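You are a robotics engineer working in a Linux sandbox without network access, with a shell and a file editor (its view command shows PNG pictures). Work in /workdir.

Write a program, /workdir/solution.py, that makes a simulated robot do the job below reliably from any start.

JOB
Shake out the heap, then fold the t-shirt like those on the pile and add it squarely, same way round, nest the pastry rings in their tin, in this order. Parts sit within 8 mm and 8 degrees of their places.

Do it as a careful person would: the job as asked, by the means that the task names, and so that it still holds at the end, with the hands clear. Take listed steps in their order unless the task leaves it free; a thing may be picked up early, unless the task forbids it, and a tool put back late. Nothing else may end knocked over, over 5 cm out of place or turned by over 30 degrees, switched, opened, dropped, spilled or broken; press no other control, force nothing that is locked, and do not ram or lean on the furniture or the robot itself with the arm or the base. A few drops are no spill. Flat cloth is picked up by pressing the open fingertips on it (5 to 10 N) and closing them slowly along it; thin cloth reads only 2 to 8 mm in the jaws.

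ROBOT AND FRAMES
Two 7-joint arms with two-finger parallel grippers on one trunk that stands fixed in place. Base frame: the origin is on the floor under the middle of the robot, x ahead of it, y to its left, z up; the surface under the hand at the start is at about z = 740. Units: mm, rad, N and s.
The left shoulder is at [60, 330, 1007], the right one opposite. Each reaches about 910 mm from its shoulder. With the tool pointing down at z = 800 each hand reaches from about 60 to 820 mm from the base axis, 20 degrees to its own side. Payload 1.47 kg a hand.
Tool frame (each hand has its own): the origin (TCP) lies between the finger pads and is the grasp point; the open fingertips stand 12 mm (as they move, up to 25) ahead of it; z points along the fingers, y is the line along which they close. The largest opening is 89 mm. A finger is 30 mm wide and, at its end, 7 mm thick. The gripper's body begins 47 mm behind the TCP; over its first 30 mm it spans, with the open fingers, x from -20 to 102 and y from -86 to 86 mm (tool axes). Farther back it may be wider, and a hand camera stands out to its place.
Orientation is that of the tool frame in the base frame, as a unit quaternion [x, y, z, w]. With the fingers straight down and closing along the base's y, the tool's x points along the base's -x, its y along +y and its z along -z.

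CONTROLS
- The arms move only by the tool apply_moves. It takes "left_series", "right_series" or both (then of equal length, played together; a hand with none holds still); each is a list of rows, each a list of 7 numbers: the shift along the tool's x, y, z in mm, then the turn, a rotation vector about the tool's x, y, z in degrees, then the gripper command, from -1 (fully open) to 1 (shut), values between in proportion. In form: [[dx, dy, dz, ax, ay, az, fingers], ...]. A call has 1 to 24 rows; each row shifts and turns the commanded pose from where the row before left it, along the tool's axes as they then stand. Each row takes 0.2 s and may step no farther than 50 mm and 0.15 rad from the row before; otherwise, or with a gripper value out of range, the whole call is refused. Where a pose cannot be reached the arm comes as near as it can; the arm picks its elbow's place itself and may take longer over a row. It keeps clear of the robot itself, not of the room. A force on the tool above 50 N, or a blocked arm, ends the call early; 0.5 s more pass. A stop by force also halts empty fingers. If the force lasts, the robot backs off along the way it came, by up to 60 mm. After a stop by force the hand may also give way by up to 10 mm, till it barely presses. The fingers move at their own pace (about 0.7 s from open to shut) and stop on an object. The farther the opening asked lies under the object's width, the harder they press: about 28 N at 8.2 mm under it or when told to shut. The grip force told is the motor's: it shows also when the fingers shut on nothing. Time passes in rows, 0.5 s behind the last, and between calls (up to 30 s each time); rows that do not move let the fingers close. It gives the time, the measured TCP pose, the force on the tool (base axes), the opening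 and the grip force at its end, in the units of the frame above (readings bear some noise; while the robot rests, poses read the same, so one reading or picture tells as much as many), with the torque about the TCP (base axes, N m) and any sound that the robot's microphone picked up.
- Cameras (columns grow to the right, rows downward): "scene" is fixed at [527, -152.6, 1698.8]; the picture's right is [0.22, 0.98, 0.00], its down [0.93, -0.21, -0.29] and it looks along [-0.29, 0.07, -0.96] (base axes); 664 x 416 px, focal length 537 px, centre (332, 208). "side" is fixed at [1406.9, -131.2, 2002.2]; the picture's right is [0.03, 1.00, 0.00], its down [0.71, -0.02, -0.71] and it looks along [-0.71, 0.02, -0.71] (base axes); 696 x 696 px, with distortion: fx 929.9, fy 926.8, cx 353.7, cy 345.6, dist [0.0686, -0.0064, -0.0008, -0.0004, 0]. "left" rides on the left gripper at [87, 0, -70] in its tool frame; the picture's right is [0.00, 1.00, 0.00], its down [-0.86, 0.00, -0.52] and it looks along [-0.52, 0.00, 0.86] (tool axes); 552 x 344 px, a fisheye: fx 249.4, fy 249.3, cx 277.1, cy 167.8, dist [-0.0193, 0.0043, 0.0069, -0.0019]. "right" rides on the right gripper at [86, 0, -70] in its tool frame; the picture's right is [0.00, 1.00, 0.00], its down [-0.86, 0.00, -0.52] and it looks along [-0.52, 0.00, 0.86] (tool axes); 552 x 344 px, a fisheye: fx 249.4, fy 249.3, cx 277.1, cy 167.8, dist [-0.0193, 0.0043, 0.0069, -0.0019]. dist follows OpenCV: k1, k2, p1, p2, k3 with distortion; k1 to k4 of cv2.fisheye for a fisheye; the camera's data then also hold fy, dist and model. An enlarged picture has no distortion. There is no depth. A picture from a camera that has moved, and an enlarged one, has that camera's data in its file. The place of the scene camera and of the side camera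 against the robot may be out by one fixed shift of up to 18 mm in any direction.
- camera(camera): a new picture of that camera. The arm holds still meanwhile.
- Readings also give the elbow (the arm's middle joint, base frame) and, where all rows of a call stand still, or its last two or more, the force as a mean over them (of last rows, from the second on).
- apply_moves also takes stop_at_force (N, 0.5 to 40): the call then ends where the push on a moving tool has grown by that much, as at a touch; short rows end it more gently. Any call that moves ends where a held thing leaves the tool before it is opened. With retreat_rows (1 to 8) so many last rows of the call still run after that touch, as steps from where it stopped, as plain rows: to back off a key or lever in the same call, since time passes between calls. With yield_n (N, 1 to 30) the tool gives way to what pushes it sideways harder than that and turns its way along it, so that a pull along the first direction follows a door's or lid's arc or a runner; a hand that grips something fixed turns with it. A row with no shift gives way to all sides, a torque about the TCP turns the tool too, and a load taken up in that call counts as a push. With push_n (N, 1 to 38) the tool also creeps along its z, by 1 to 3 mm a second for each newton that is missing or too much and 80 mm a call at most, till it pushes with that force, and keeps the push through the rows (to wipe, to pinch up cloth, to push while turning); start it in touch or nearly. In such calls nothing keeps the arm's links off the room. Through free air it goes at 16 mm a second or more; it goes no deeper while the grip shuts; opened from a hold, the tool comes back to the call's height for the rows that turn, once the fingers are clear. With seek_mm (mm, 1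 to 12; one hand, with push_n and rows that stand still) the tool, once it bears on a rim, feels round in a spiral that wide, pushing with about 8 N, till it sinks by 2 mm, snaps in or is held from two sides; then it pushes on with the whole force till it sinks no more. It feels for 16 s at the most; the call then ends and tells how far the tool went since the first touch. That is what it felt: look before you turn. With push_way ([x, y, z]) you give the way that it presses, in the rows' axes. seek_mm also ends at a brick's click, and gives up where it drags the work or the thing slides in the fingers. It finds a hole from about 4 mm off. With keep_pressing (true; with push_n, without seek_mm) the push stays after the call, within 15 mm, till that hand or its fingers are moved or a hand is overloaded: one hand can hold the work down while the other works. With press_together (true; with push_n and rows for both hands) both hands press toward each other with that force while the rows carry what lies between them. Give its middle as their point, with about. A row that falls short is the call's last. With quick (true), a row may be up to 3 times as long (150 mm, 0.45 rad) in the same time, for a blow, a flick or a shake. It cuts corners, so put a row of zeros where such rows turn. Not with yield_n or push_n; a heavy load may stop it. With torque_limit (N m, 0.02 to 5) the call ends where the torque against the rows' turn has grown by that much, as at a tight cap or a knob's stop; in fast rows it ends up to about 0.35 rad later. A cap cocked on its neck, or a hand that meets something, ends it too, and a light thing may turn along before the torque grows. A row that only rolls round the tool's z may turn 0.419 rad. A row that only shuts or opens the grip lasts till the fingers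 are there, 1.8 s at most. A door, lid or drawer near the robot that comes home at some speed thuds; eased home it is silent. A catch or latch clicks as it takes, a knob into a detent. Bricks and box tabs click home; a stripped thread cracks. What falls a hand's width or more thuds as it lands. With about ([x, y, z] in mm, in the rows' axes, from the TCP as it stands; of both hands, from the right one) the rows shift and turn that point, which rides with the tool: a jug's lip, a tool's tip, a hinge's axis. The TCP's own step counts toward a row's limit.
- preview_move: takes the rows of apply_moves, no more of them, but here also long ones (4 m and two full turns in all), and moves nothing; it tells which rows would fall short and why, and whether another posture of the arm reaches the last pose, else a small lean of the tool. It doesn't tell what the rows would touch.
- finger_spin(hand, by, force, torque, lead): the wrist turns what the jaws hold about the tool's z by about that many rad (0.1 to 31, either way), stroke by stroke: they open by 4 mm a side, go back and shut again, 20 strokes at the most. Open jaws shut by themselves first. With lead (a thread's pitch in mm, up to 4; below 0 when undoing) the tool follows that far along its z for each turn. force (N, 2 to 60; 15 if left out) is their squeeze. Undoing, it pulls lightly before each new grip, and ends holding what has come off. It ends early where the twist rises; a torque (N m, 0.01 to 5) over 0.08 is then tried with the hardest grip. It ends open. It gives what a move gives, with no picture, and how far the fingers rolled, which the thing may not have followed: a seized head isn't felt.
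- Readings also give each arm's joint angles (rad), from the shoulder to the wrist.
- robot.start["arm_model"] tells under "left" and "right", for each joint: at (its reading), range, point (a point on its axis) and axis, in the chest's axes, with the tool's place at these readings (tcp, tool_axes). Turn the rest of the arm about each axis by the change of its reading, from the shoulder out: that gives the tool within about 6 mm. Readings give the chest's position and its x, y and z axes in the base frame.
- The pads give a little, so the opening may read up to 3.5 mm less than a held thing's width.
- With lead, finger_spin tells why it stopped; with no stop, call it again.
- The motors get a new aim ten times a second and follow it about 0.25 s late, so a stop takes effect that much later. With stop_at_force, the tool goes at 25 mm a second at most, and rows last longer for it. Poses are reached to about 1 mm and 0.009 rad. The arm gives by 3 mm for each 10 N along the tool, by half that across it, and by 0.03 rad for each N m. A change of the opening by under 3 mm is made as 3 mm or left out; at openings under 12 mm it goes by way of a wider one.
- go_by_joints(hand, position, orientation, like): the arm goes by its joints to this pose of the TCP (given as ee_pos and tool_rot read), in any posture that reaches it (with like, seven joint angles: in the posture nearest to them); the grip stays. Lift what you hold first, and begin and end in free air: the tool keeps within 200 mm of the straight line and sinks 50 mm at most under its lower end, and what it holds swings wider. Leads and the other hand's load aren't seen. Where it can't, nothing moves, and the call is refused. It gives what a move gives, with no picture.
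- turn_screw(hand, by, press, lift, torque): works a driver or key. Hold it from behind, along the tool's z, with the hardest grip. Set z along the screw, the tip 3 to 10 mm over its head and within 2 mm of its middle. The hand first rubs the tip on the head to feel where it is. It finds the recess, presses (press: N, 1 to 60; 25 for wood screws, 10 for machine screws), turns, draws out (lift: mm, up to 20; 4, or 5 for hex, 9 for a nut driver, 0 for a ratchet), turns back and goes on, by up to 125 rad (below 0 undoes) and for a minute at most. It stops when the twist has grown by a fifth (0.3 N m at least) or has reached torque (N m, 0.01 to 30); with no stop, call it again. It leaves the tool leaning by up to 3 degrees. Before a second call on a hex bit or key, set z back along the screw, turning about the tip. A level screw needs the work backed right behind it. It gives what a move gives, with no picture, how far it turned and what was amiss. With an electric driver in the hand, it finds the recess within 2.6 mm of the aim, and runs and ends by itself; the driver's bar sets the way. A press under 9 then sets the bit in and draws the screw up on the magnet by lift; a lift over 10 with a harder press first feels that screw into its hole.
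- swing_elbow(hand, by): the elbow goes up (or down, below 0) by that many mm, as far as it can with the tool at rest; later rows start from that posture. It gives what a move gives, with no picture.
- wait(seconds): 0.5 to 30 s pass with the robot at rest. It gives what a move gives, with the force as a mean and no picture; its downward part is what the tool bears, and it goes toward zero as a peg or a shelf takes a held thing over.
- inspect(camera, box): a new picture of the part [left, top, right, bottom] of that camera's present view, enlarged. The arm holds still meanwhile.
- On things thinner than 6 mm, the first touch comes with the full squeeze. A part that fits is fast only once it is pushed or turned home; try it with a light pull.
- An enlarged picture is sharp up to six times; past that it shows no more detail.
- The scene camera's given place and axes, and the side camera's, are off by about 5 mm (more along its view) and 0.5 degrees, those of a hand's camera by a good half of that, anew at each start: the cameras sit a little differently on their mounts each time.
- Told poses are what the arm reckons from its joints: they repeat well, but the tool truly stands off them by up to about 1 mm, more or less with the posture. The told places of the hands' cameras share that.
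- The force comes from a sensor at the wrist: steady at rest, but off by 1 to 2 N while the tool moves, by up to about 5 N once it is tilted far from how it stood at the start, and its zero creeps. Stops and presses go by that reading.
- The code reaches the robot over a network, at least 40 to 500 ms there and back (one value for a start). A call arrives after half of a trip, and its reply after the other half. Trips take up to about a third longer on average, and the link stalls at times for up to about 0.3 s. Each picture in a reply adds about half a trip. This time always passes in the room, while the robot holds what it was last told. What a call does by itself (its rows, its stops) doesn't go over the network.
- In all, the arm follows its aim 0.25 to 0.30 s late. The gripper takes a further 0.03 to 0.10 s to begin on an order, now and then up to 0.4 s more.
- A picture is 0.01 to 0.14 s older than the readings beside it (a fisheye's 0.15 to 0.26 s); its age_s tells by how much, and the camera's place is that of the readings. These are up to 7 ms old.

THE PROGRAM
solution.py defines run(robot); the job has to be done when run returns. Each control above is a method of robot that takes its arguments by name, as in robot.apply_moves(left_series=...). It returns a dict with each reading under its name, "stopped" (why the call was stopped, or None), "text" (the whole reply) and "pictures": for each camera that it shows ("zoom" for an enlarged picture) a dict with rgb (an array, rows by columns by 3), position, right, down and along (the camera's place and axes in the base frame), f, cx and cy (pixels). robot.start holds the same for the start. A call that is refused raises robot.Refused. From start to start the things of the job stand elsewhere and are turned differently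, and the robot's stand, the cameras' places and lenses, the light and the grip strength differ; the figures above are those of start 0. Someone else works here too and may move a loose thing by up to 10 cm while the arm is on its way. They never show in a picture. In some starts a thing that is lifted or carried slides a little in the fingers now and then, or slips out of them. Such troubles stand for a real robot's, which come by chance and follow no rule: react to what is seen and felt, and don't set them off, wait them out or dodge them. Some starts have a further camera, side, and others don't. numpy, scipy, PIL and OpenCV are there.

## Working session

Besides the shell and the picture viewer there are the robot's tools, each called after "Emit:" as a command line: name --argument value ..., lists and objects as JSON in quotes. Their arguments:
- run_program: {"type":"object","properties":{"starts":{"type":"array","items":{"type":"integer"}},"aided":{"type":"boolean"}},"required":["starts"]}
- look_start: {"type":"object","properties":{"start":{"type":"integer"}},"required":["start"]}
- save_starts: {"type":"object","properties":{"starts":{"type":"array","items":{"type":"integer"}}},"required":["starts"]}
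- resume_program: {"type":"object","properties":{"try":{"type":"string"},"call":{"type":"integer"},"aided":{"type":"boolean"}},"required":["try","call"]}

Start 0 reads:
time: 0.0
left_ee_pos: [388.3, 51.9, 1048.7]
left_tool_rot: [0.0, 1.0, 0.002, 0.0]
left_wrist_force: [0.0, 0.0, 0.0]
left_moment: [0.0, 0.0, 0.0]
left_opening: 88.7
left_grasp_force: 0.1
left_joint angles: [0.642, -0.166, 0.058, 1.984, 0.007, 1.325, -2.445]
left_elbow: [61.0, 326.1, 1304.9]
right_ee_pos: [426.0, -351.9, 1050.7]
right_tool_rot: [0.0, 1.0, 0.0, 0.0]
right_wrist_force: [0.0, 0.0, 0.0]
right_moment: [0.0, 0.0, 0.0]
right_opening: 88.7
right_grasp_force: 0.1
right_joint angles: [-0.993, -0.552, 0.726, 2.162, 0.36, 1.421, 2.738]
right_elbow: [24.0, -210.1, 1277.0]
chest position: [-0.0, -0.1, 1006.9]
chest axes: [[1.0, 0.0, 0.0], [0.0, 1.0, 0.0], [0.0, 0.0, 1.0]]
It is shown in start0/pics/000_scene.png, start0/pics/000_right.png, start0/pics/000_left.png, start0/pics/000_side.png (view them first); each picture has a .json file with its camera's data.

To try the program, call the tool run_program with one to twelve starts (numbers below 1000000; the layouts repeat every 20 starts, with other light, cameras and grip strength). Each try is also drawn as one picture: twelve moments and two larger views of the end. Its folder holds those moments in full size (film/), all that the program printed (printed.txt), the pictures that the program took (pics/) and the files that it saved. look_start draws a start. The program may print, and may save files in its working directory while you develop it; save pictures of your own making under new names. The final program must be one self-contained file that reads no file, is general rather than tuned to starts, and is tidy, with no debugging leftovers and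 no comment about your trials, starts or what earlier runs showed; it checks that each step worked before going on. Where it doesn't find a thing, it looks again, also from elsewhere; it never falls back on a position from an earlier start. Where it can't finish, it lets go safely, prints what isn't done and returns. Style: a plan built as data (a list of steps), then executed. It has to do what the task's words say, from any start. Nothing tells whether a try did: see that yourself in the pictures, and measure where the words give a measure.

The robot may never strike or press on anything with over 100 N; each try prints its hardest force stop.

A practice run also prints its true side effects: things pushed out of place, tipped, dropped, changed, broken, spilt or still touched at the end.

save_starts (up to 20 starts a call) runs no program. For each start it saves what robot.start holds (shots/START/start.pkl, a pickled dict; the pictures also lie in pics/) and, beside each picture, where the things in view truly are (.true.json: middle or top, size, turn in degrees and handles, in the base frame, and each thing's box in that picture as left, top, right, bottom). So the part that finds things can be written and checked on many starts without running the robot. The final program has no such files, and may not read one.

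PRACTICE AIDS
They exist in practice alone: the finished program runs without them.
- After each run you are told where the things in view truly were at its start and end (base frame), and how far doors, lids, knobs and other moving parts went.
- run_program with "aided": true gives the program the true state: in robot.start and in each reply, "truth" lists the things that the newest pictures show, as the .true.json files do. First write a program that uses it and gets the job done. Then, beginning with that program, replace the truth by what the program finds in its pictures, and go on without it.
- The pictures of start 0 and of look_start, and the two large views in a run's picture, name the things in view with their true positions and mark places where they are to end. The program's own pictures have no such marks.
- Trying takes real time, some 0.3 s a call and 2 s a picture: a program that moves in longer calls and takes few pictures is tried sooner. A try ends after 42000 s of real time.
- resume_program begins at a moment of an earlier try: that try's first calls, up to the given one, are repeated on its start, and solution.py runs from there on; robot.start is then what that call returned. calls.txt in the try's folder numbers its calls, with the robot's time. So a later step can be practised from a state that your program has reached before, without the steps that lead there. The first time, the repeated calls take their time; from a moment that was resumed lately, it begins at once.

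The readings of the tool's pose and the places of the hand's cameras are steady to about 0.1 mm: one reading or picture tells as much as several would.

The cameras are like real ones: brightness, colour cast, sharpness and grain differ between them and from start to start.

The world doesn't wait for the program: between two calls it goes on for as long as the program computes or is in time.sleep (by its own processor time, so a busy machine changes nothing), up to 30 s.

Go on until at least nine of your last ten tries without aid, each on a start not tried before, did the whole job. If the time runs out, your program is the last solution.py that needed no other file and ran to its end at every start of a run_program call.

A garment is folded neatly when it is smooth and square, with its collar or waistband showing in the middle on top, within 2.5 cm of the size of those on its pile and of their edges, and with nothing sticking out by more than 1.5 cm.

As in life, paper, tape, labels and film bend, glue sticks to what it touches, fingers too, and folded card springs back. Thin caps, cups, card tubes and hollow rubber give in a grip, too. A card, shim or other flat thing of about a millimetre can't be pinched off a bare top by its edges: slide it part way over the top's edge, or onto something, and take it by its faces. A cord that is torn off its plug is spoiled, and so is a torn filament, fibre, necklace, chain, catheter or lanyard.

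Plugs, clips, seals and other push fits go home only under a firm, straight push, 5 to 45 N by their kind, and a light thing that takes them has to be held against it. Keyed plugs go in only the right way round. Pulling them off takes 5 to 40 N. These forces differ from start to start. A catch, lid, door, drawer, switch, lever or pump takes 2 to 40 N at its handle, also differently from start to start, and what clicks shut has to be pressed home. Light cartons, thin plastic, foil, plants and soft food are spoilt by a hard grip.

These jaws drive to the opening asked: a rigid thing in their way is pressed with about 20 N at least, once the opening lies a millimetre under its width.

```bash
cd /workdir; ls -laR . | head -50; for f in start0/pics/*.json; do echo $f; cat $f; echo; done; nproc; free -g; python3 -V; pip list 2>/dev/null
```

```text
.:
total 16
drwxr-xr-x  4 agent agent 4096 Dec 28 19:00 .
drwxr-xr-x 22 root  root  4096 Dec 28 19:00 ..
drwxr-xr-x  2 agent agent 4096 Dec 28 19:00 pics
drwxr-xr-x  3 agent agent 4096 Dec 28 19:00 start0

./pics:
total 8
drwxr-xr-x 2 agent agent 4096 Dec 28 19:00 .
drwxr-xr-x 4 agent agent 4096 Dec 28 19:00 ..

./start0:
total 12
drwxr-xr-x 3 agent agent 4096 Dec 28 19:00 .
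drwxr-xr-x 4 agent agent 4096 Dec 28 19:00 ..
drwxr-xr-x 2 agent agent 4096 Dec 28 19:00 pics

./start0/pics:
total 1640
drwxr-xr-x 2 agent agent   4096 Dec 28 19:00 .
drwxr-xr-x 3 agent agent   4096 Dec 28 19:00 ..
-rw-r--r-- 1 agent agent    269 Jan  1  1970 000_left.json
-rw-r--r-- 1 agent agent 292235 Jan  1  1970 000_left.png
-rw-r--r-- 1 agent agent    272 Jan  1  1970 000_right.json
-rw-r--r-- 1 agent agent 333390 Jan  1  1970 000_right.png
-rw-r--r-- 1 agent agent    195 Jan  1  1970 000_scene.json
-rw-r--r-- 1 agent agent 430394 Jan  1  1970 000_scene.png
-rw-r--r-- 1 agent agent    276 Jan  1  1970 000_side.json
-rw-r--r-- 1 agent agent 589099 Jan  1  1970 000_side.png
start0/pics/000_left.json
{"position": [301.1, 51.2, 1117.9], "right": [0.0005, 1.0, 0.0022], "down": [0.8562, -0.0016, 0.5167], "along": [0.5167, 0.0016, -0.8562], "f": 249.4, "cx": 277.1, "cy": 167.8, "fy": 249.3, "dist": [-0.0193, 0.0043, 0.0069, -0.0019], "model": "fisheye", "age_s": 0.222}
start0/pics/000_right.json
{"position": [340.1, -351.7, 1120.3], "right": [0.0005, 1.0, -0.0013], "down": [0.8564, 0.0003, 0.5164], "along": [0.5164, -0.0013, -0.8563], "f": 249.4, "cx": 277.1, "cy": 167.8, "fy": 249.3, "dist": [-0.0193, 0.0043, 0.0069, -0.0019], "model": "fisheye", "age_s": 0.227}
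start0/pics/000_scene.json
{"position": [527.0, -152.6, 1698.8], "right": [0.2217, 0.9751, 0.0], "down": [0.9321, -0.212, -0.2936], "along": [-0.2863, 0.0651, -0.9559], "f": 537.4, "cx": 332.0, "cy": 208.0, "age_s": 0.127}
start0/pics/000_side.json
{"position": [1406.9, -131.2, 2002.2], "right": [0.026, 0.9997, 0.0], "down": [0.7086, -0.0184, -0.7053], "along": [-0.7051, 0.0183, -0.7089], "f": 929.9, "cx": 353.7, "cy": 345.6, "fy": 926.8, "dist": [0.0686, -0.0064, -0.0008, -0.0004, 0], "model": "radial", "age_s": 0.105}
2
               total        used        free      shared  buff/cache   available
Mem:               3           0           3           0           0           3
Swap:              0           0           0
Python 3.13.15
```

View /workdir/start0/pics/000_scene.png

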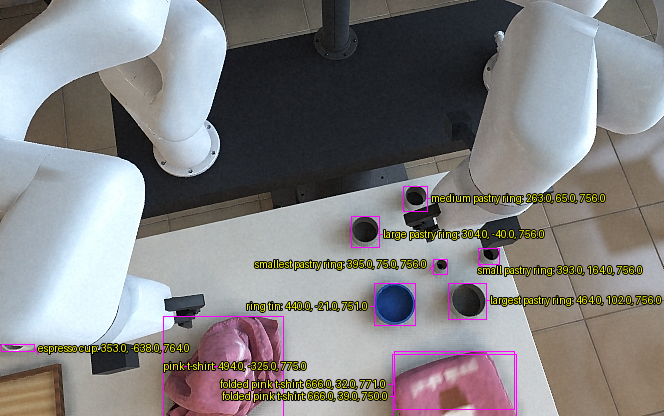

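View /workdir/start0/pics/000_side.png

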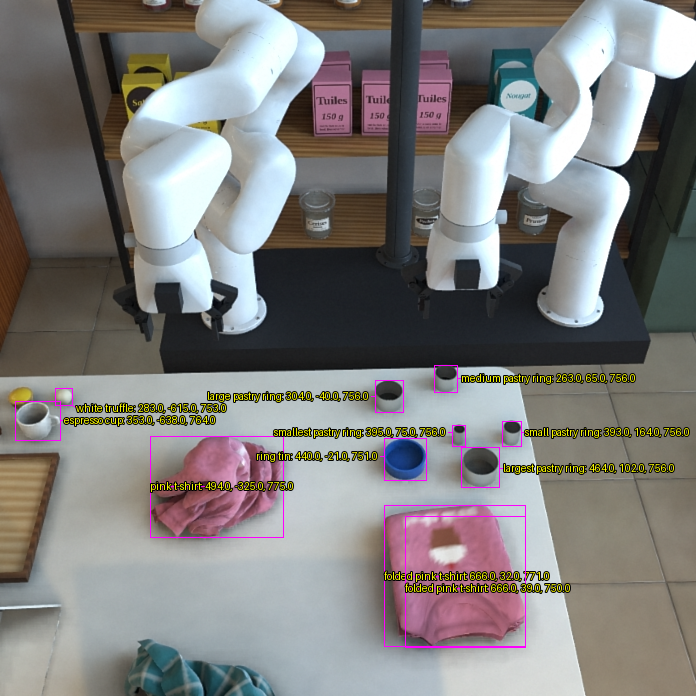

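View /workdir/start0/pics/000_left.png

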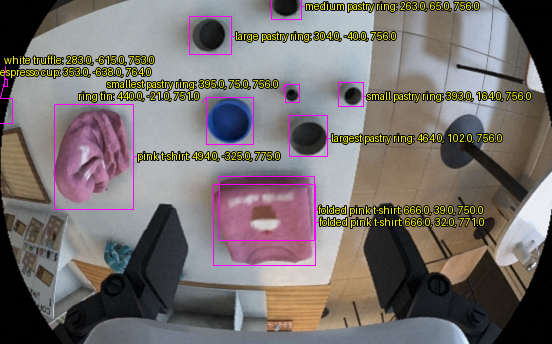

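View /workdir/start0/pics/000_right.png

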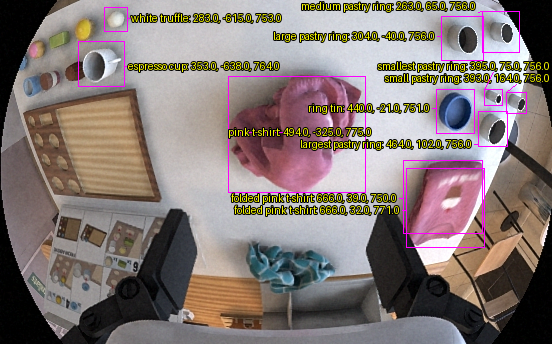

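Emit:
save_starts --starts '[0,1,2,3,4,5,6,7,8,9,10,11,12,13,14,15,16,17,18,19]'

```text
shots/0: start.pkl, pics/000_scene.true.json, pics/000_right.true.json, pics/000_left.true.json, pics/000_side.true.json
shots/1: start.pkl, pics/000_scene.true.json, pics/000_right.true.json, pics/000_left.true.json, pics/000_side.true.json
shots/2: start.pkl, pics/000_scene.true.json, pics/000_right.true.json, pics/000_left.true.json, pics/000_side.true.json
shots/3: start.pkl, pics/000_scene.true.json, pics/000_right.true.json, pics/000_left.true.json, pics/000_side.true.json
shots/4: start.pkl, pics/000_scene.true.json, pics/000_right.true.json, pics/000_left.true.json, pics/000_side.true.json
shots/5: start.pkl, pics/000_scene.true.json, pics/000_right.true.json, pics/000_left.true.json, pics/000_side.true.json
shots/6: start.pkl, pics/000_scene.true.json, pics/000_right.true.json, pics/000_left.true.json, pics/000_side.true.json
shots/7: start.pkl, pics/000_scene.true.json, pics/000_right.true.json, pics/000_left.true.json, pics/000_side.true.json
shots/8: start.pkl, pics/000_scene.true.json, pics/000_right.true.json, pics/000_left.true.json, pics/000_side.true.json
shots/9: start.pkl, pics/000_scene.true.json, pics/000_right.true.json, pics/000_left.true.json, pics/000_side.true.json
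shots/10: start.pkl, pics/000_scene.true.json, pics/000_right.true.json, pics/000_left.true.json, pics/000_side.true.json
shots/11: start.pkl, pics/000_scene.true.json, pics/000_right.true.json, pics/000_left.true.json, pics/000_side.true.json
shots/12: start.pkl, pics/000_scene.true.json, pics/000_right.true.json, pics/000_left.true.json, pics/000_side.true.json
shots/13: start.pkl, pics/000_scene.true.json, pics/000_right.true.json, pics/000_left.true.json, pics/000_side.true.json
shots/14: start.pkl, pics/000_scene.true.json, pics/000_right.true.json, pics/000_left.true.json, pics/000_side.true.json
shots/15: start.pkl, pics/000_scene.true.json, pics/000_right.true.json, pics/000_left.true.json, pics/000_side.true.json
shots/16: start.pkl, pics/000_scene.true.json, pics/000_right.true.json, pics/000_left.true.json, pics/000_side.true.json
shots/17: start.pkl, pics/000_scene.true.json, pics/000_right.true.json, pics/000_left.true.json, pics/000_side.true.json
shots/18: start.pkl, pics/000_scene.true.json, pics/000_right.true.json, pics/000_left.true.json, pics/000_side.true.json
shots/19: start.pkl, pics/000_scene.true.json, pics/000_right.true.json, pics/000_left.true.json, pics/000_side.true.json
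```

```bash
cd /workdir; ls -la shots/0 shots/0/pics; cat shots/0/pics/000_side.true.json; echo; python3 -c "
import pickle
d=pickle.load(open('shots/0/start.pkl','rb'))
for k,v in d.items():
    if k=='pictures':
        for c,p in v.items():
            print(c,{kk:(vv if kk!='rgb' else vv.shape) for kk,vv in p.items()})
    else: print(k,repr(v))
"
```

```text
shots/0:
total 3360
drwxr-xr-x  3 agent agent    4096 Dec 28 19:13 .
drwxr-xr-x 22 agent agent    4096 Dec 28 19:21 ..
drwxr-xr-x  2 agent agent    4096 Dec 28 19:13 pics
-rw-r--r--  1 agent agent 3426577 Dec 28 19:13 start.pkl

shots/0/pics:
total 1656
drwxr-xr-x 2 agent agent   4096 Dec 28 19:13 .
drwxr-xr-x 3 agent agent   4096 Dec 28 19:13 ..
-rw-r--r-- 1 agent agent    269 Jan  1  1970 000_left.json
-rw-r--r-- 1 agent agent 282006 Jan  1  1970 000_left.png
-rw-r--r-- 1 agent agent   2142 Jan  1  1970 000_left.true.json
-rw-r--r-- 1 agent agent    272 Jan  1  1970 000_right.json
-rw-r--r-- 1 agent agent 328248 Jan  1  1970 000_right.png
-rw-r--r-- 1 agent agent   2144 Jan  1  1970 000_right.true.json
-rw-r--r-- 1 agent agent    195 Jan  1  1970 000_scene.json
-rw-r--r-- 1 agent agent 435577 Jan  1  1970 000_scene.png
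-rw-r--r-- 1 agent agent   2126 Jan  1  1970 000_scene.true.json
-rw-r--r-- 1 agent agent    276 Jan  1  1970 000_side.json
-rw-r--r-- 1 agent agent 601008 Jan  1  1970 000_side.png
-rw-r--r-- 1 agent agent   2154 Jan  1  1970 000_side.true.json
{"time_s": 0.0, "things": [{"name": "pink t-shirt", "centre": [494.0, -325.0, 775.0], "corners": [[491.0, -434.0, 744.0], [580.0, -384.0, 754.0], [505.0, -231.0, 744.0], [405.0, -271.0, 741.0]], "top_z": 861.0, "own_corners": [[428.0, -321.0, 741.0], [486.0, -320.0, 741.0], [529.0, -419.0, 741.0], [439.0, -247.0, 746.0]], "lies_open": 0.19, "neck": [580.0, -325.0, 750.0], "box": [150, 436, 283, 537]}, {"name": "ring tin", "centre": [440.0, -21.0, 751.0], "size": [70.0, 70.0, 22.0], "yaw": -74.0, "tilt": 0, "foot_top_z": [740.0, 762.0], "box": [384, 438, 426, 480]}, {"name": "largest pastry ring", "centre": [464.0, 102.0, 756.0], "size": [58.0, 58.0, 32.0], "yaw": -84.0, "tilt": 0, "foot_top_z": [740.0, 772.0], "box": [461, 447, 499, 487]}, {"name": "large pastry ring", "centre": [304.0, -40.0, 756.0], "size": [48.0, 48.0, 32.0], "yaw": -67.0, "tilt": 0, "foot_top_z": [740.0, 772.0], "box": [375, 380, 403, 412]}, {"name": "medium pastry ring", "centre": [263.0, 65.0, 756.0], "size": [39.0, 39.0, 32.0], "yaw": -96.0, "tilt": 0, "foot_top_z": [740.0, 772.0], "box": [434, 365, 457, 392]}, {"name": "small pastry ring", "centre": [393.0, 164.0, 756.0], "size": [29.0, 29.0, 32.0], "yaw": -84.0, "tilt": 0, "foot_top_z": [740.0, 772.0], "box": [502, 421, 521, 446]}, {"name": "smallest pastry ring", "centre": [395.0, 75.0, 756.0], "size": [20.0, 20.0, 32.0], "yaw": -80.0, "tilt": 0, "foot_top_z": [740.0, 772.0], "box": [452, 425, 465, 446]}, {"name": "folded pink t-shirt", "centre": [666.0, 32.0, 771.0], "size": [189.0, 229.0, 21.0], "yaw":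 -85.0, "tilt": 0, "foot_top_z": [761.0, 782.0], "box": [384, 505, 525, 646]}, {"name": "folded pink t-shirt", "centre": [666.0, 39.0, 750.0], "size": [189.0, 229.0, 21.0], "yaw": -87.0, "tilt": 0, "foot_top_z": [738.0, 762.0], "box": [405, 516, 525, 647]}, {"name": "espresso cup", "centre": [353.0, -638.0, 764.0], "size": [68.0, 54.0, 48.0], "yaw": 90.0, "tilt": 0, "foot_top_z": [740.0, 788.0], "box": [15, 401, 60, 440]}, {"name": "white truffle", "centre": [283.0, -615.0, 753.0], "size": [28.0, 28.0, 26.0], "yaw": -90.0, "tilt": 0, "foot_top_z": [740.0, 765.0], "box": [55, 388, 72, 405]}]}
stopped None
text 'time: 0.0\nleft_ee_pos: [388.3, 51.9, 1048.7]\nleft_tool_rot: [0.0, 1.0, 0.002, 0.0]\nleft_wrist_force: [0.0, 0.0, 0.0]\nleft_moment: [0.0, 0.0, 0.0]\nleft_opening: 88.7\nleft_grasp_force: 0.1\nleft_joint angles: [0.642, -0.166, 0.058, 1.984, 0.007, 1.325, -2.445]\nleft_elbow: [61.0, 326.1, 1304.9]\nright_ee_pos: [426.0, -351.9, 1050.7]\nright_tool_rot: [0.0, 1.0, 0.0, 0.0]\nright_wrist_force: [0.0, 0.0, 0.0]\nright_moment: [0.0, 0.0, 0.0]\nright_opening: 88.7\nright_grasp_force: 0.1\nright_joint angles: [-0.993, -0.552, 0.726, 2.162, 0.36, 1.421, 2.738]\nright_elbow: [24.0, -210.1, 1277.0]\nchest position: [-0.0, -0.1, 1006.9]\nchest axes: [[1.0, 0.0, 0.0], [0.0, 1.0, 0.0], [0.0, 0.0, 1.0]]'
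time 0.0
left_ee_pos [388.3, 51.9, 1048.7]
left_tool_rot [0.0, 1.0, 0.002, 0.0]
left_wrist_force [0.0, 0.0, 0.0]
left_moment [0.0, 0.0, 0.0]
left_opening 88.7
left_grasp_force 0.1
left_joint angles [0.642, -0.166, 0.058, 1.984, 0.007, 1.325, -2.445]
left_elbow [61.0, 326.1, 1304.9]
right_ee_pos [426.0, -351.9, 1050.7]
right_tool_rot [0.0, 1.0, 0.0, 0.0]
right_wrist_force [0.0, 0.0, 0.0]
right_moment [0.0, 0.0, 0.0]
right_opening 88.7
right_grasp_force 0.1
right_joint angles [-0.993, -0.552, 0.726, 2.162, 0.36, 1.421, 2.738]
right_elbow [24.0, -210.1, 1277.0]
chest position [-0.0, -0.1, 1006.9]
chest axes [[1.0, 0.0, 0.0], [0.0, 1.0, 0.0], [0.0, 0.0, 1.0]]
scene {'position': array([ 527. , -152.6, 1698.8]), 'right': array([0.2217, 0.9751, 0.    ]), 'down': array([ 0.9321, -0.212 , -0.2936]), 'along': array([-0.2863,  0.0651, -0.9559]), 'f': 537.4, 'cx': 332.0, 'cy': 208.0, 'age_s': 0.127, 'rgb': (416, 664, 3)}
right {'position': array([ 340.1, -351.7, 1120.3]), 'right': array([ 5.0e-04,  1.0e+00, -1.3e-03]), 'down': array([8.564e-01, 3.000e-04, 5.164e-01]), 'along': array([ 0.5164, -0.0013, -0.8563]), 'f': 249.4, 'cx': 277.1, 'cy': 167.8, 'fy': 249.3, 'dist': array([-0.0193,  0.0043,  0.0069, -0.0019]), 'model': 'fisheye', 'age_s': 0.227, 'rgb': (344, 552, 3)}
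left {'position': array([ 301.1,   51.2, 1117.9]), 'right': array([5.0e-04, 1.0e+00, 2.2e-03]), 'down': array([ 0.8562, -0.0016,  0.5167]), 'along': array([ 0.5167,  0.0016, -0.8562]), 'f': 249.4, 'cx': 277.1, 'cy': 167.8, 'fy': 249.3, 'dist': array([-0.0193,  0.0043,  0.0069, -0.0019]), 'model': 'fisheye', 'age_s': 0.222, 'rgb': (344, 552, 3)}
side {'position': array([1406.9, -131.2, 2002.2]), 'right': array([0.026 , 0.9997, 0.    ]), 'down': array([ 0.7086, -0.0184, -0.7053]), 'along': array([-0.7051,  0.0183, -0.7089]), 'f': 929.9, 'cx': 353.7, 'cy': 345.6, 'fy': 926.8, 'dist': array([ 0.0686, -0.0064, -0.0008, -0.0004,  0.    ]), 'model': 'radial', 'age_s': 0.105, 'rgb': (696, 696, 3)}
arm_model {'left': {'at': [0.64176, -0.16563, 0.05707, 1.98392, 0.00733, 1.32436, -2.44521], 'range': [[-3.05433, 3.05433], [-2.02458, 2.05949], [-3.05433, 3.05433], [-0.05236, 3.15905], [-3.05433, 3.05433], [-1.65806, 3.10669], [-3.05433, 3.05433]], 'point': [[60.0, 330.0, 0.0], [60.0, 330.0, 0.0], [21.3, 358.9, 289.0], [60.9, 325.6, 297.6], [329.9, 100.0, 288.7], [329.9, 100.0, 288.7], [388.3, 51.5, 191.6]], 'axis': [[0.0, 0.0, -1.0], [0.5986, 0.801, 0.0], [0.132, -0.0987, -0.9863], [0.6427, 0.766, 0.0094], [-0.7441, 0.6214, 0.2453], [0.6414, 0.7672, 0.0023], [-0.0004, -0.0026, 1.0]], 'slides': [False, False, False, False, False, False, False], 'tcp': [388.3, 51.9, 41.8], 'tool_axes': [[-1.0, -0.0002, -0.0004], [-0.0002, 1.0, 0.0026], [0.0004, 0.0026, -1.0]]}, 'right': {'at': [-0.99327, -0.55117, 0.72606, 2.16246, 0.35867, 1.42, 2.73929], 'range': [[-3.05433, 3.05433], [-2.02458, 2.05949], [-3.05433, 3.05433], [-0.05236, 3.15905], [-3.05433, 3.05433], [-1.65806, 3.10669], [-3.05433, 3.05433]], 'point': [[60.0, -330.0, 0.0], [60.0, -330.0, 0.0], [-23.8, -201.4, 249.6], [23.7, -210.4,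 270.2], [356.0, -322.1, 290.5], [356.0, -322.1, 290.5], [425.9, -351.9, 193.5]], 'axis': [[0.0, 0.0, 1.0], [0.8378, 0.5459, 0.0], [-0.2859, 0.4388, 0.8519], [0.3178, 0.8821, -0.3477], [0.9098, -0.387, -0.15], [0.3913, 0.9203, -0.0007], [-0.0001, -0.0007, -1.0]], 'slides': [False, False, False, False, False, False, False], 'tcp': [425.9, -352.0, 43.7], 'tool_axes': [[-1.0, -0.0003, 0.0001], [-0.0003, 1.0, -0.0007], [-0.0001, -0.0007, -1.0]]}}
```

```bash
cd /workdir; mkdir -p viz; cat > mont.py <<'E'
import sys,glob,os
from PIL import Image, ImageDraw
def mont(files,out,cols=3,scale=1.0,labels=None):
    ims=[Image.open(f).convert('RGB') if isinstance(f,str) else Image.fromarray(f) for f in files]
    ims=[i.resize((int(i.width*scale),int(i.height*scale)),Image.LANCZOS) for i in ims]
    w=max(i.width for i in ims);h=max(i.height for i in ims)
    rows=(len(ims)+cols-1)//cols
    M=Image.new('RGB',(w*cols,h*rows))
    for k,i in enumerate(ims):
        d=ImageDraw.Draw(i)
        t=labels[k] if labels else (files[k][-40:] if isinstance(files[k],str) else str(k))
        d.rectangle([0,0,6*len(t)+4,12],fill=(0,0,0)); d.text((2,0),t,fill=(255,255,0))
        M.paste(i,((k%cols)*w,(k//cols)*h))
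    M.save(out)
if __name__=='__main__':
    mont(sys.argv[4:],sys.argv[1],int(sys.argv[2]),float(sys.argv[3]))
E
python3 mont.py viz/side_a.png 3 0.9 shots/{0,1,2,3,4,5}/pics/000_side.png
python3 mont.py viz/side_b.png 3 0.9 shots/{6,7,8,9,10,11}/pics/000_side.png
python3 mont.py viz/side_c.png 4 0.7 shots/{12,13,14,15,16,17,18,19}/pics/000_side.png
python3 mont.py viz/scene.png 4 0.7 shots/{0..19}/pics/000_scene.png
python3 - <<'E'
import json,pickle
for s in range(20):
    d=pickle.load(open(f'shots/{s}/start.pkl','rb'))
    T={}
    for c in ['scene','side','left','right']:
        for t in json.load(open(f'shots/{s}/pics/000_{c}.true.json'))['things']:
            T[(t['name'],tuple(t['centre']))]=t
    print('==',s,d['left_ee_pos'],d['right_ee_pos'],d['chest position'],d['pictures']['scene']['position'],d['pictures']['side']['position'])
    for t in T.values():
        print('   ',t['name'],t['centre'],t.get('size'),t.get('yaw'),t.get('foot_top_z'),t.get('lies_open',''))
E
```

```text
== 0 [388.3, 51.9, 1048.7] [426.0, -351.9, 1050.7] [-0.0, -0.1, 1006.9] [ 527.  -152.6 1698.8] [1406.9 -131.2 2002.2]
    pink t-shirt [494.0, -325.0, 775.0] None None None 0.19
    ring tin [440.0, -21.0, 751.0] [70.0, 70.0, 22.0] -74.0 [740.0, 762.0] 
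    largest pastry ring [464.0, 102.0, 756.0] [58.0, 58.0, 32.0] -84.0 [740.0, 772.0] 
    large pastry ring [304.0, -40.0, 756.0] [48.0, 48.0, 32.0] -67.0 [740.0, 772.0] 
    medium pastry ring [263.0, 65.0, 756.0] [39.0, 39.0, 32.0] -96.0 [740.0, 772.0] 
    small pastry ring [393.0, 164.0, 756.0] [29.0, 29.0, 32.0] -84.0 [740.0, 772.0] 
    smallest pastry ring [395.0, 75.0, 756.0] [20.0, 20.0, 32.0] -80.0 [740.0, 772.0] 
    folded pink t-shirt [666.0, 32.0, 771.0] [189.0, 229.0, 21.0] -85.0 [761.0, 782.0] 
    folded pink t-shirt [666.0, 39.0, 750.0] [189.0, 229.0, 21.0] -87.0 [738.0, 762.0] 
    espresso cup [353.0, -638.0, 764.0] [68.0, 54.0, 48.0] 90.0 [740.0, 788.0] 
    white truffle [283.0, -615.0, 753.0] [28.0, 28.0, 26.0] -90.0 [740.0, 765.0] 
== 1 [455.6, 82.3, 1021.0] [387.5, -252.6, 1094.9] [0.1, -0.1, 1007.1] [ 287.2 -417.6 2031.7] [ 948.8 -293.7 1349.1]
    pink t-shirt [494.0, -325.0, 775.0] None None None 0.19
    ring tin [489.0, 75.0, 751.0] [70.0, 70.0, 22.0] -102.0 [740.0, 762.0] 
    largest pastry ring [373.0, 73.0, 756.0] [58.0, 58.0, 32.0] -108.0 [740.0, 772.0] 
    large pastry ring [325.0, -51.0, 756.0] [48.0, 48.0, 32.0] -74.0 [740.0, 772.0] 
    medium pastry ring [263.0, 26.0, 756.0] [39.0, 39.0, 32.0] -89.0 [740.0, 772.0] 
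    small pastry ring [404.0, 158.0, 756.0] [29.0, 29.0, 32.0] -69.0 [740.0, 772.0] 
    smallest pastry ring [326.0, 161.0, 756.0] [20.0, 20.0, 32.0] -56.0 [740.0, 772.0] 
    folded pink t-shirt [686.0, -41.0, 771.0] [189.0, 229.0, 21.0] -92.0 [761.0, 782.0] 
    folded pink t-shirt [684.0, -40.0, 750.0] [189.0, 229.0, 21.0] -95.0 [738.0, 762.0] 
== 2 [456.4, 76.9, 1048.7] [420.4, -304.6, 1044.5] [0.1, 0.1, 1007.0] [ 135.8  133.1 1704.7] [1266.  -824.9 1878.8]
    pink t-shirt [486.0, -335.0, 775.0] None None None 0.19
    ring tin [403.0, -33.0, 751.0] [70.0, 70.0, 22.0] -63.0 [740.0, 762.0] 
    largest pastry ring [412.0, 79.0, 756.0] [58.0, 58.0, 32.0] -96.0 [740.0, 772.0] 
    large pastry ring [302.0, -19.0, 756.0] [48.0, 48.0, 32.0] -77.0 [740.0, 772.0] 
    medium pastry ring [333.0, 60.0, 756.0] [39.0, 39.0, 32.0] -84.0 [740.0, 772.0] 
    small pastry ring [428.0, 148.0, 756.0] [29.0, 29.0, 32.0] -75.0 [740.0, 772.0] 
    smallest pastry ring [284.0, 38.0, 756.0] [20.0, 20.0, 32.0] -81.0 [740.0, 772.0] 
    folded pink t-shirt [646.0, 10.0, 771.0] [189.0, 229.0, 21.0] -101.0 [761.0, 782.0] 
    folded pink t-shirt [644.0, 10.0, 750.0] [189.0, 229.0, 21.0] -104.0 [738.0, 762.0] 
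    espresso cup [353.0, -638.0, 764.0] [68.0, 54.0, 48.0] 90.0 [740.0, 788.0] 
    white truffle [283.0, -615.0, 753.0] [28.0, 28.0, 26.0] -90.0 [740.0, 765.0] 
== 3 [460.4, 44.9, 1013.2] [466.8, -438.7, 1011.8] [-0.2, 0.0, 1006.9] [   2.5 -152.1 1687.6] [ 996.5 -280.3 1807.9]
    pink t-shirt [486.0, -335.0, 775.0] None None None 0.19
    ring tin [384.0, -54.0, 751.0] [70.0, 70.0, 22.0] -116.0 [740.0, 762.0] 
    largest pastry ring [428.0, 75.0, 756.0] [58.0, 58.0, 32.0] -79.0 [740.0, 772.0] 
    large pastry ring [293.0, -50.0, 756.0] [48.0, 48.0, 32.0] -78.0 [740.0, 772.0] 
    medium pastry ring [262.0, 59.0, 756.0] [39.0, 39.0, 32.0] -81.0 [740.0, 772.0] 
    small pastry ring [352.0, 136.0, 756.0] [29.0, 29.0, 32.0] -77.0 [740.0, 772.0] 
    smallest pastry ring [360.0, 66.0, 756.0] [20.0, 20.0, 32.0] -111.0 [740.0, 772.0] 
    folded pink t-shirt [634.0, -9.0, 771.0] [189.0, 229.0, 21.0] -89.0 [761.0, 782.0] 
    folded pink t-shirt [632.0, -6.0, 750.0] [189.0, 229.0, 21.0] -91.0 [738.0, 762.0] 
    espresso cup [353.0, -638.0, 764.0] [68.0, 54.0, 48.0] 90.0 [740.0, 788.0] 
    white truffle [283.0, -615.0, 753.0] [28.0, 28.0, 26.0] -90.0 [740.0, 765.0] 
    mini canele [355.0, -725.0, 756.0] [34.0, 34.0, 33.0] -90.0 [740.0, 773.0] 
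    mini tartlet [283.0, -688.0, 751.0] [42.0, 42.0, 22.0] -90.0 [740.0, 762.0] 
    serving board [528.0, -778.0, 747.0] [360.0, 236.0, 14.0] -90.0 [740.0, 754.0] 
== 4 [462.4, 24.6, 1045.4] [497.2, -382.0, 1007.0] [-0.0, 0.1, 1006.9] [ 122.9  -75.4 1671.3] [ 931.5 -337.6 1372.7]
    pink t-shirt [486.0, -335.0, 775.0] None None None 0.19
    ring tin [395.0, -61.0, 751.0] [70.0, 70.0, 22.0] -59.0 [740.0, 762.0] 
    largest pastry ring [502.0, 72.0, 756.0] [58.0, 58.0, 32.0] -84.0 [740.0, 772.0] 
    large pastry ring [403.0, 36.0, 756.0] [48.0, 48.0, 32.0] -75.0 [740.0, 772.0] 
    medium pastry ring [330.0, 40.0, 756.0] [39.0, 39.0, 32.0] -106.0 [740.0, 772.0] 
    small pastry ring [370.0, 110.0, 756.0] [29.0, 29.0, 32.0] -77.0 [740.0, 772.0] 
    smallest pastry ring [303.0, 135.0, 756.0] [20.0, 20.0, 32.0] -65.0 [740.0, 772.0] 
    folded pink t-shirt [680.0, -32.0, 771.0] [189.0, 229.0, 21.0] -86.0 [761.0, 782.0] 
    folded pink t-shirt [681.0, -27.0, 750.0] [189.0, 229.0, 21.0] -88.0 [738.0, 762.0] 
    espresso cup [353.0, -638.0, 764.0] [68.0, 54.0, 48.0] 90.0 [740.0, 788.0] 
    white truffle [283.0, -615.0, 753.0] [28.0, 28.0, 26.0] -90.0 [740.0, 765.0] 
    checked napkin [838.0, -331.0, 766.0] None None None 0.19
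    mini canele [355.0, -725.0, 756.0] [34.0, 34.0, 33.0] -90.0 [740.0, 773.0] 
== 5 [382.4, 84.3, 1114.5] [458.2, -393.2, 1078.6] [-0.0, -0.0, 1007.1] [ 397.2 -205.8 1712.7] [1029.8 -363.9 1760.6]
    pink t-shirt [494.0, -325.0, 775.0] None None None 0.19
    ring tin [405.0, -54.0, 751.0] [70.0, 70.0, 22.0] -101.0 [740.0, 762.0] 
    largest pastry ring [394.0, 68.0, 756.0] [58.0, 58.0, 32.0] -108.0 [740.0, 772.0] 
    large pastry ring [323.0, -22.0, 756.0] [48.0, 48.0, 32.0] -95.0 [740.0, 772.0] 
    medium pastry ring [315.0, 64.0, 756.0] [39.0, 39.0, 32.0] -54.0 [740.0, 772.0] 
    small pastry ring [408.0, 138.0, 756.0] [29.0, 29.0, 32.0] -104.0 [740.0, 772.0] 
    smallest pastry ring [284.0, 160.0, 756.0] [20.0, 20.0, 32.0] -97.0 [740.0, 772.0] 
    espresso cup [353.0, -638.0, 764.0] [68.0, 54.0, 48.0] 90.0 [740.0, 788.0] 
    white truffle [283.0, -615.0, 753.0] [28.0, 28.0, 26.0] -90.0 [740.0, 765.0] 
    folded pink t-shirt [611.0, -72.0, 771.0] [189.0, 229.0, 21.0] -78.0 [761.0, 782.0] 
== 6 [461.4, 37.7, 985.4] [350.7, -301.4, 1114.0] [0.3, -0.0, 1007.0] [ 339.8 -202.8 1727.9] [ 961.1 -251.9 1344.6]
    pink t-shirt [494.0, -325.0, 775.0] None None None 0.19
    ring tin [467.0, -33.0, 751.0] [70.0, 70.0, 22.0] -69.0 [740.0, 762.0] 
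    largest pastry ring [388.0, 84.0, 756.0] [58.0, 58.0, 32.0] -94.0 [740.0, 772.0] 
    large pastry ring [323.0, -40.0, 756.0] [48.0, 48.0, 32.0] -82.0 [740.0, 772.0] 
    medium pastry ring [298.0, 51.0, 756.0] [39.0, 39.0, 32.0] -85.0 [740.0, 772.0] 
    small pastry ring [457.0, 87.0, 756.0] [29.0, 29.0, 32.0] -118.0 [740.0, 772.0] 
    smallest pastry ring [432.0, 165.0, 756.0] [20.0, 20.0, 32.0] -107.0 [740.0, 772.0] 
    folded pink t-shirt [670.0, -4.0, 771.0] [189.0, 229.0, 21.0] -99.0 [761.0, 782.0] 
    folded pink t-shirt [668.0, -6.0, 750.0] [189.0, 229.0, 21.0] -101.0 [738.0, 762.0] 
== 7 [450.3, 105.6, 1041.0] [420.6, -377.6, 1069.0] [-0.0, 0.1, 1007.0] [ 263.8 -199.8 1731.1] [ 939.7 -175.9 1369.9]
    pink t-shirt [494.0, -325.0, 775.0] None None None 0.19
    ring tin [380.0, -33.0, 751.0] [70.0, 70.0, 22.0] -98.0 [740.0, 762.0] 
    largest pastry ring [390.0, 78.0, 756.0] [58.0, 58.0, 32.0] -76.0 [740.0, 772.0] 
    large pastry ring [297.0, -23.0, 756.0] [48.0, 48.0, 32.0] -88.0 [740.0, 772.0] 
    medium pastry ring [302.0, 57.0, 756.0] [39.0, 39.0, 32.0] -101.0 [740.0, 772.0] 
    small pastry ring [358.0, 169.0, 756.0] [29.0, 29.0, 32.0] -87.0 [740.0, 772.0] 
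    smallest pastry ring [251.0, 137.0, 756.0] [20.0, 20.0, 32.0] -101.0 [740.0, 772.0] 
    folded pink t-shirt [608.0, -20.0, 771.0] [189.0, 229.0, 21.0] -114.0 [761.0, 782.0] 
    folded pink t-shirt [606.0, -10.0, 750.0] [189.0, 229.0, 21.0] -116.0 [738.0, 762.0] 
    espresso cup [353.0, -638.0, 764.0] [68.0, 54.0, 48.0] 90.0 [740.0, 788.0] 
    white truffle [283.0, -615.0, 753.0] [28.0, 28.0, 26.0] -90.0 [740.0, 765.0] 
== 8 [460.9, 41.0, 985.0] [357.9, -292.4, 1100.2] [-0.1, 0.0, 1007.1] [ 139.7   95.  1727.8] [ 959.1 -153.6 1365.6]
    pink t-shirt [494.0, -325.0, 775.0] None None None 0.19
    ring tin [377.0, -17.0, 751.0] [70.0, 70.0, 22.0] -83.0 [740.0, 762.0] 
    largest pastry ring [374.0, 82.0, 756.0] [58.0, 58.0, 32.0] -91.0 [740.0, 772.0] 
    large pastry ring [289.0, -41.0, 756.0] [48.0, 48.0, 32.0] -75.0 [740.0, 772.0] 
    medium pastry ring [280.0, 30.0, 756.0] [39.0, 39.0, 32.0] -88.0 [740.0, 772.0] 
    small pastry ring [433.0, 150.0, 756.0] [29.0, 29.0, 32.0] -99.0 [740.0, 772.0] 
    smallest pastry ring [345.0, 170.0, 756.0] [20.0, 20.0, 32.0] -83.0 [740.0, 772.0] 
    folded pink t-shirt [589.0, -19.0, 771.0] [189.0, 229.0, 21.0] -96.0 [761.0, 782.0] 
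    folded pink t-shirt [587.0, -21.0, 750.0] [189.0, 229.0, 21.0] -99.0 [738.0, 762.0] 
== 9 [388.7, 45.7, 1100.3] [469.4, -327.2, 1016.6] [-0.0, 0.2, 1007.1] [ 211.9  -94.6 1735.1] [ 940.2 -131.1 1409.9]
    pink t-shirt [494.0, -325.0, 775.0] None None None 0.19
    ring tin [406.0, -55.0, 751.0] [70.0, 70.0, 22.0] -115.0 [740.0, 762.0] 
    largest pastry ring [486.0, 119.0, 756.0] [58.0, 58.0, 32.0] -67.0 [740.0, 772.0] 
    large pastry ring [310.0, -75.0, 756.0] [48.0, 48.0, 32.0] -91.0 [740.0, 772.0] 
    medium pastry ring [307.0, 16.0, 756.0] [39.0, 39.0, 32.0] -82.0 [740.0, 772.0] 
    small pastry ring [382.0, 51.0, 756.0] [29.0, 29.0, 32.0] -100.0 [740.0, 772.0] 
    smallest pastry ring [303.0, 138.0, 756.0] [20.0, 20.0, 32.0] -63.0 [740.0, 772.0] 
    espresso cup [353.0, -638.0, 764.0] [68.0, 54.0, 48.0] 90.0 [740.0, 788.0] 
    white truffle [283.0, -615.0, 753.0] [28.0, 28.0, 26.0] -90.0 [740.0, 765.0] 
    folded pink t-shirt [675.0, -4.0, 771.0] [189.0, 229.0, 21.0] -92.0 [761.0, 782.0] 
    checked napkin [838.0, -331.0, 766.0] None None None 0.19
== 10 [447.7, 116.7, 1037.4] [377.3, -268.8, 1115.6] [0.1, 0.1, 1007.0] [ 421.4  -22.3 1738.8] [ 730.6 -531.6 1431.1]
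    pink t-shirt [494.0, -325.0, 775.0] None None None 0.19
    ring tin [393.0, -26.0, 751.0] [70.0, 70.0, 22.0] -69.0 [740.0, 762.0] 
    largest pastry ring [399.0, 65.0, 756.0] [58.0, 58.0, 32.0] -93.0 [740.0, 772.0] 
    large pastry ring [286.0, -22.0, 756.0] [48.0, 48.0, 32.0] -81.0 [740.0, 772.0] 
    medium pastry ring [294.0, 86.0, 756.0] [39.0, 39.0, 32.0] -95.0 [740.0, 772.0] 
    small pastry ring [390.0, 162.0, 756.0] [29.0, 29.0, 32.0] -97.0 [740.0, 772.0] 
    smallest pastry ring [301.0, 144.0, 756.0] [20.0, 20.0, 32.0] -118.0 [740.0, 772.0] 
    folded pink t-shirt [627.0, 59.0, 771.0] [189.0, 229.0, 21.0] -90.0 [761.0, 782.0] 
    folded pink t-shirt [625.0, 62.0, 750.0] [189.0, 229.0, 21.0] -92.0 [738.0, 762.0] 
== 11 [502.9, 80.2, 1094.4] [429.7, -317.2, 1067.2] [0.1, 0.1, 1007.0] [ 419.2 -115.9 1717.7] [ 303.9 -694.6 1443. ]
    pink t-shirt [494.0, -325.0, 775.0] None None None 0.19
    ring tin [427.0, -69.0, 751.0] [70.0, 70.0, 22.0] -86.0 [740.0, 762.0] 
    largest pastry ring [394.0, 66.0, 756.0] [58.0, 58.0, 32.0] -117.0 [740.0, 772.0] 
    large pastry ring [343.0, -31.0, 756.0] [48.0, 48.0, 32.0] -80.0 [740.0, 772.0] 
    medium pastry ring [307.0, 86.0, 756.0] [39.0, 39.0, 32.0] -80.0 [740.0, 772.0] 
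    small pastry ring [468.0, 90.0, 756.0] [29.0, 29.0, 32.0] -95.0 [740.0, 772.0] 
    smallest pastry ring [304.0, 140.0, 756.0] [20.0, 20.0, 32.0] -83.0 [740.0, 772.0] 
    folded pink t-shirt [644.0, -44.0, 771.0] [189.0, 229.0, 21.0] -89.0 [761.0, 782.0] 
    folded pink t-shirt [643.0, -41.0, 750.0] [189.0, 229.0, 21.0] -91.0 [738.0, 762.0] 
== 12 [501.0, 83.1, 1037.8] [375.2, -270.9, 1102.1] [0.1, 0.0, 1007.0] [ 334.9    5.1 1736.1] [1206.2   82.7 1616.1]
    pink t-shirt [486.0, -335.0, 775.0] None None None 0.19
    ring tin [427.0, -44.0, 751.0] [70.0, 70.0, 22.0] -120.0 [740.0, 762.0] 
    largest pastry ring [483.0, 97.0, 756.0] [58.0, 58.0, 32.0] -105.0 [740.0, 772.0] 
    large pastry ring [302.0, -33.0, 756.0] [48.0, 48.0, 32.0] -91.0 [740.0, 772.0] 
    medium pastry ring [360.0, 61.0, 756.0] [39.0, 39.0, 32.0] -91.0 [740.0, 772.0] 
    small pastry ring [405.0, 166.0, 756.0] [29.0, 29.0, 32.0] -90.0 [740.0, 772.0] 
    smallest pastry ring [249.0, 1.0, 756.0] [20.0, 20.0, 32.0] -86.0 [740.0, 772.0] 
    folded pink t-shirt [690.0, 15.0, 771.0] [189.0, 229.0, 21.0] -107.0 [761.0, 782.0] 
    folded pink t-shirt [688.0, 19.0, 750.0] [189.0, 229.0, 21.0] -109.0 [738.0, 762.0] 
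== 13 [384.2, 75.6, 1112.2] [342.3, -311.6, 1112.5] [-0.0, 0.2, 1007.1] [ 510.7  -58.8 2075.9] [ 860.4 -222.3 1473.2]
    pink t-shirt [486.0, -335.0, 775.0] None None None 0.19
    ring tin [385.0, -50.0, 751.0] [70.0, 70.0, 22.0] -83.0 [740.0, 762.0] 
    largest pastry ring [372.0, 52.0, 756.0] [58.0, 58.0, 32.0] -70.0 [740.0, 772.0] 
    large pastry ring [288.0, -25.0, 756.0] [48.0, 48.0, 32.0] -95.0 [740.0, 772.0] 
    medium pastry ring [269.0, 77.0, 756.0] [39.0, 39.0, 32.0] -74.0 [740.0, 772.0] 
    small pastry ring [446.0, 115.0, 756.0] [29.0, 29.0, 32.0] -81.0 [740.0, 772.0] 
    smallest pastry ring [405.0, 161.0, 756.0] [20.0, 20.0, 32.0] -64.0 [740.0, 772.0] 
    folded pink t-shirt [627.0, 33.0, 771.0] [189.0, 229.0, 21.0] -76.0 [761.0, 782.0] 
    folded pink t-shirt [626.0, 43.0, 750.0] [189.0, 229.0, 21.0] -79.0 [738.0, 762.0] 
== 14 [452.2, 99.4, 1048.4] [386.0, -255.2, 1108.6] [0.0, 0.0, 1006.9] [  52.2 -210.1 1700.4] [ 546.6 -705.3 1369.4]
    pink t-shirt [494.0, -325.0, 775.0] None None None 0.19
    ring tin [404.0, -41.0, 751.0] [70.0, 70.0, 22.0] -109.0 [740.0, 762.0] 
    largest pastry ring [421.0, 64.0, 756.0] [58.0, 58.0, 32.0] -72.0 [740.0, 772.0] 
    large pastry ring [302.0, -10.0, 756.0] [48.0, 48.0, 32.0] -77.0 [740.0, 772.0] 
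    medium pastry ring [273.0, 86.0, 756.0] [39.0, 39.0, 32.0] -78.0 [740.0, 772.0] 
    small pastry ring [493.0, 156.0, 756.0] [29.0, 29.0, 32.0] -61.0 [740.0, 772.0] 
    smallest pastry ring [336.0, 145.0, 756.0] [20.0, 20.0, 32.0] -100.0 [740.0, 772.0] 
    folded pink t-shirt [620.0, -33.0, 771.0] [189.0, 229.0, 21.0] -98.0 [761.0, 782.0] 
    folded pink t-shirt [618.0, -36.0, 750.0] [189.0, 229.0, 21.0] -101.0 [738.0, 762.0] 
== 15 [460.4, 42.3, 984.9] [377.3, -268.5, 1107.4] [0.1, -0.1, 1007.1] [ 268.   102.8 1729.4] [ 855.6 -410.7 1389.9]
    pink t-shirt [486.0, -335.0, 775.0] None None None 0.19
    ring tin [427.0, -28.0, 751.0] [70.0, 70.0, 22.0] -66.0 [740.0, 762.0] 
    largest pastry ring [408.0, 83.0, 756.0] [58.0, 58.0, 32.0] -96.0 [740.0, 772.0] 
    large pastry ring [298.0, -55.0, 756.0] [48.0, 48.0, 32.0] -125.0 [740.0, 772.0] 
    medium pastry ring [338.0, 50.0, 756.0] [39.0, 39.0, 32.0] -81.0 [740.0, 772.0] 
    small pastry ring [456.0, 157.0, 756.0] [29.0, 29.0, 32.0] -104.0 [740.0, 772.0] 
    smallest pastry ring [410.0, 161.0, 756.0] [20.0, 20.0, 32.0] -118.0 [740.0, 772.0] 
    folded pink t-shirt [639.0, 41.0, 771.0] [189.0, 229.0, 21.0] -90.0 [761.0, 782.0] 
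    folded pink t-shirt [638.0, 44.0, 750.0] [189.0, 229.0, 21.0] -92.0 [738.0, 762.0] 
== 16 [384.4, 74.0, 1109.2] [359.0, -292.9, 1102.8] [0.0, 0.1, 1006.9] [ 335.5 -165.4 1744.6] [ 907.8 -175.  1428.1]
    pink t-shirt [494.0, -325.0, 775.0] None None None 0.19
    ring tin [407.0, -24.0, 751.0] [70.0, 70.0, 22.0] -86.0 [740.0, 762.0] 
    largest pastry ring [396.0, 78.0, 756.0] [58.0, 58.0, 32.0] -104.0 [740.0, 772.0] 
    large pastry ring [284.0, -10.0, 756.0] [48.0, 48.0, 32.0] -100.0 [740.0, 772.0] 
    medium pastry ring [286.0, 80.0, 756.0] [39.0, 39.0, 32.0] -114.0 [740.0, 772.0] 
    small pastry ring [358.0, 148.0, 756.0] [29.0, 29.0, 32.0] -72.0 [740.0, 772.0] 
    smallest pastry ring [285.0, 143.0, 756.0] [20.0, 20.0, 32.0] -92.0 [740.0, 772.0] 
    folded pink t-shirt [617.0, 36.0, 771.0] [189.0, 229.0, 21.0] -80.0 [761.0, 782.0] 
    folded pink t-shirt [616.0, 46.0, 750.0] [189.0, 229.0, 21.0] -82.0 [738.0, 762.0] 
== 17 [387.4, 57.4, 1077.4] [367.5, -280.6, 1107.4] [-0.1, 0.1, 1006.8] [  -4.1 -111.4 1700.5] [ 627.4 -535.6 1526.8]
    pink t-shirt [486.0, -335.0, 775.0] None None None 0.19
    ring tin [421.0, -80.0, 751.0] [70.0, 70.0, 22.0] -78.0 [740.0, 762.0] 
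    largest pastry ring [503.0, 152.0, 756.0] [58.0, 58.0, 32.0] -87.0 [740.0, 772.0] 
    large pastry ring [299.0, -29.0, 756.0] [48.0, 48.0, 32.0] -118.0 [740.0, 772.0] 
    medium pastry ring [402.0, 78.0, 756.0] [39.0, 39.0, 32.0] -120.0 [740.0, 772.0] 
    small pastry ring [383.0, 152.0, 756.0] [29.0, 29.0, 32.0] -94.0 [740.0, 772.0] 
    smallest pastry ring [282.0, 44.0, 756.0] [20.0, 20.0, 32.0] -96.0 [740.0, 772.0] 
    folded pink t-shirt [614.0, -19.0, 771.0] [189.0, 229.0, 21.0] -86.0 [761.0, 782.0] 
    folded pink t-shirt [615.0, -14.0, 750.0] [189.0, 229.0, 21.0] -88.0 [738.0, 762.0] 
== 18 [458.5, 59.9, 985.0] [382.2, -260.6, 1059.8] [-0.1, -0.0, 1007.1] [ 250.    81.8 1739. ] [-159.7 -386.  1565.6]
    pink t-shirt [494.0, -325.0, 775.0] None None None 0.19
    ring tin [380.0, -46.0, 751.0] [70.0, 70.0, 22.0] -82.0 [740.0, 762.0] 
    largest pastry ring [385.0, 44.0, 756.0] [58.0, 58.0, 32.0] -85.0 [740.0, 772.0] 
    large pastry ring [278.0, -79.0, 756.0] [48.0, 48.0, 32.0] -106.0 [740.0, 772.0] 
    medium pastry ring [286.0, 48.0, 756.0] [39.0, 39.0, 32.0] -93.0 [740.0, 772.0] 
    small pastry ring [360.0, 108.0, 756.0] [29.0, 29.0, 32.0] -97.0 [740.0, 772.0] 
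    smallest pastry ring [333.0, 160.0, 756.0] [20.0, 20.0, 32.0] -101.0 [740.0, 772.0] 
    folded pink t-shirt [583.0, 43.0, 771.0] [189.0, 229.0, 21.0] -82.0 [761.0, 782.0] 
    folded pink t-shirt [583.0, 51.0, 750.0] [189.0, 229.0, 21.0] -85.0 [738.0, 762.0] 
== 19 [457.5, 72.9, 1036.6] [443.6, -394.1, 1018.3] [0.0, -0.1, 1007.1] [ 394.8  -89.4 1735.5] [1227.1 -293.5 1552.9]
    pink t-shirt [486.0, -335.0, 775.0] None None None 0.19
    ring tin [373.0, -75.0, 751.0] [70.0, 70.0, 22.0] -92.0 [740.0, 762.0] 
    largest pastry ring [379.0, 56.0, 756.0] [58.0, 58.0, 32.0] -121.0 [740.0, 772.0] 
    large pastry ring [287.0, -71.0, 756.0] [48.0, 48.0, 32.0] -93.0 [740.0, 772.0] 
    medium pastry ring [284.0, 75.0, 756.0] [39.0, 39.0, 32.0] -109.0 [740.0, 772.0] 
    small pastry ring [430.0, 159.0, 756.0] [29.0, 29.0, 32.0] -67.0 [740.0, 772.0] 
    smallest pastry ring [285.0, 146.0, 756.0] [20.0, 20.0, 32.0] -114.0 [740.0, 772.0] 
    folded pink t-shirt [609.0, -22.0, 771.0] [189.0, 229.0, 21.0] -107.0 [761.0, 782.0] 
    folded pink t-shirt [607.0, -17.0, 750.0] [189.0, 229.0, 21.0] -110.0 [738.0, 762.0] 
    espresso cup [353.0, -638.0, 764.0] [68.0, 54.0, 48.0] 90.0 [740.0, 788.0] 
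    white truffle [283.0, -615.0, 753.0] [28.0, 28.0, 26.0] -90.0 [740.0, 765.0] 
    mini tartlet [283.0, -688.0, 751.0] [42.0, 42.0, 22.0] -90.0 [740.0, 762.0] 
    mini canele [355.0, -725.0, 756.0] [34.0, 34.0, 33.0] -90.0 [740.0, 773.0] 
```

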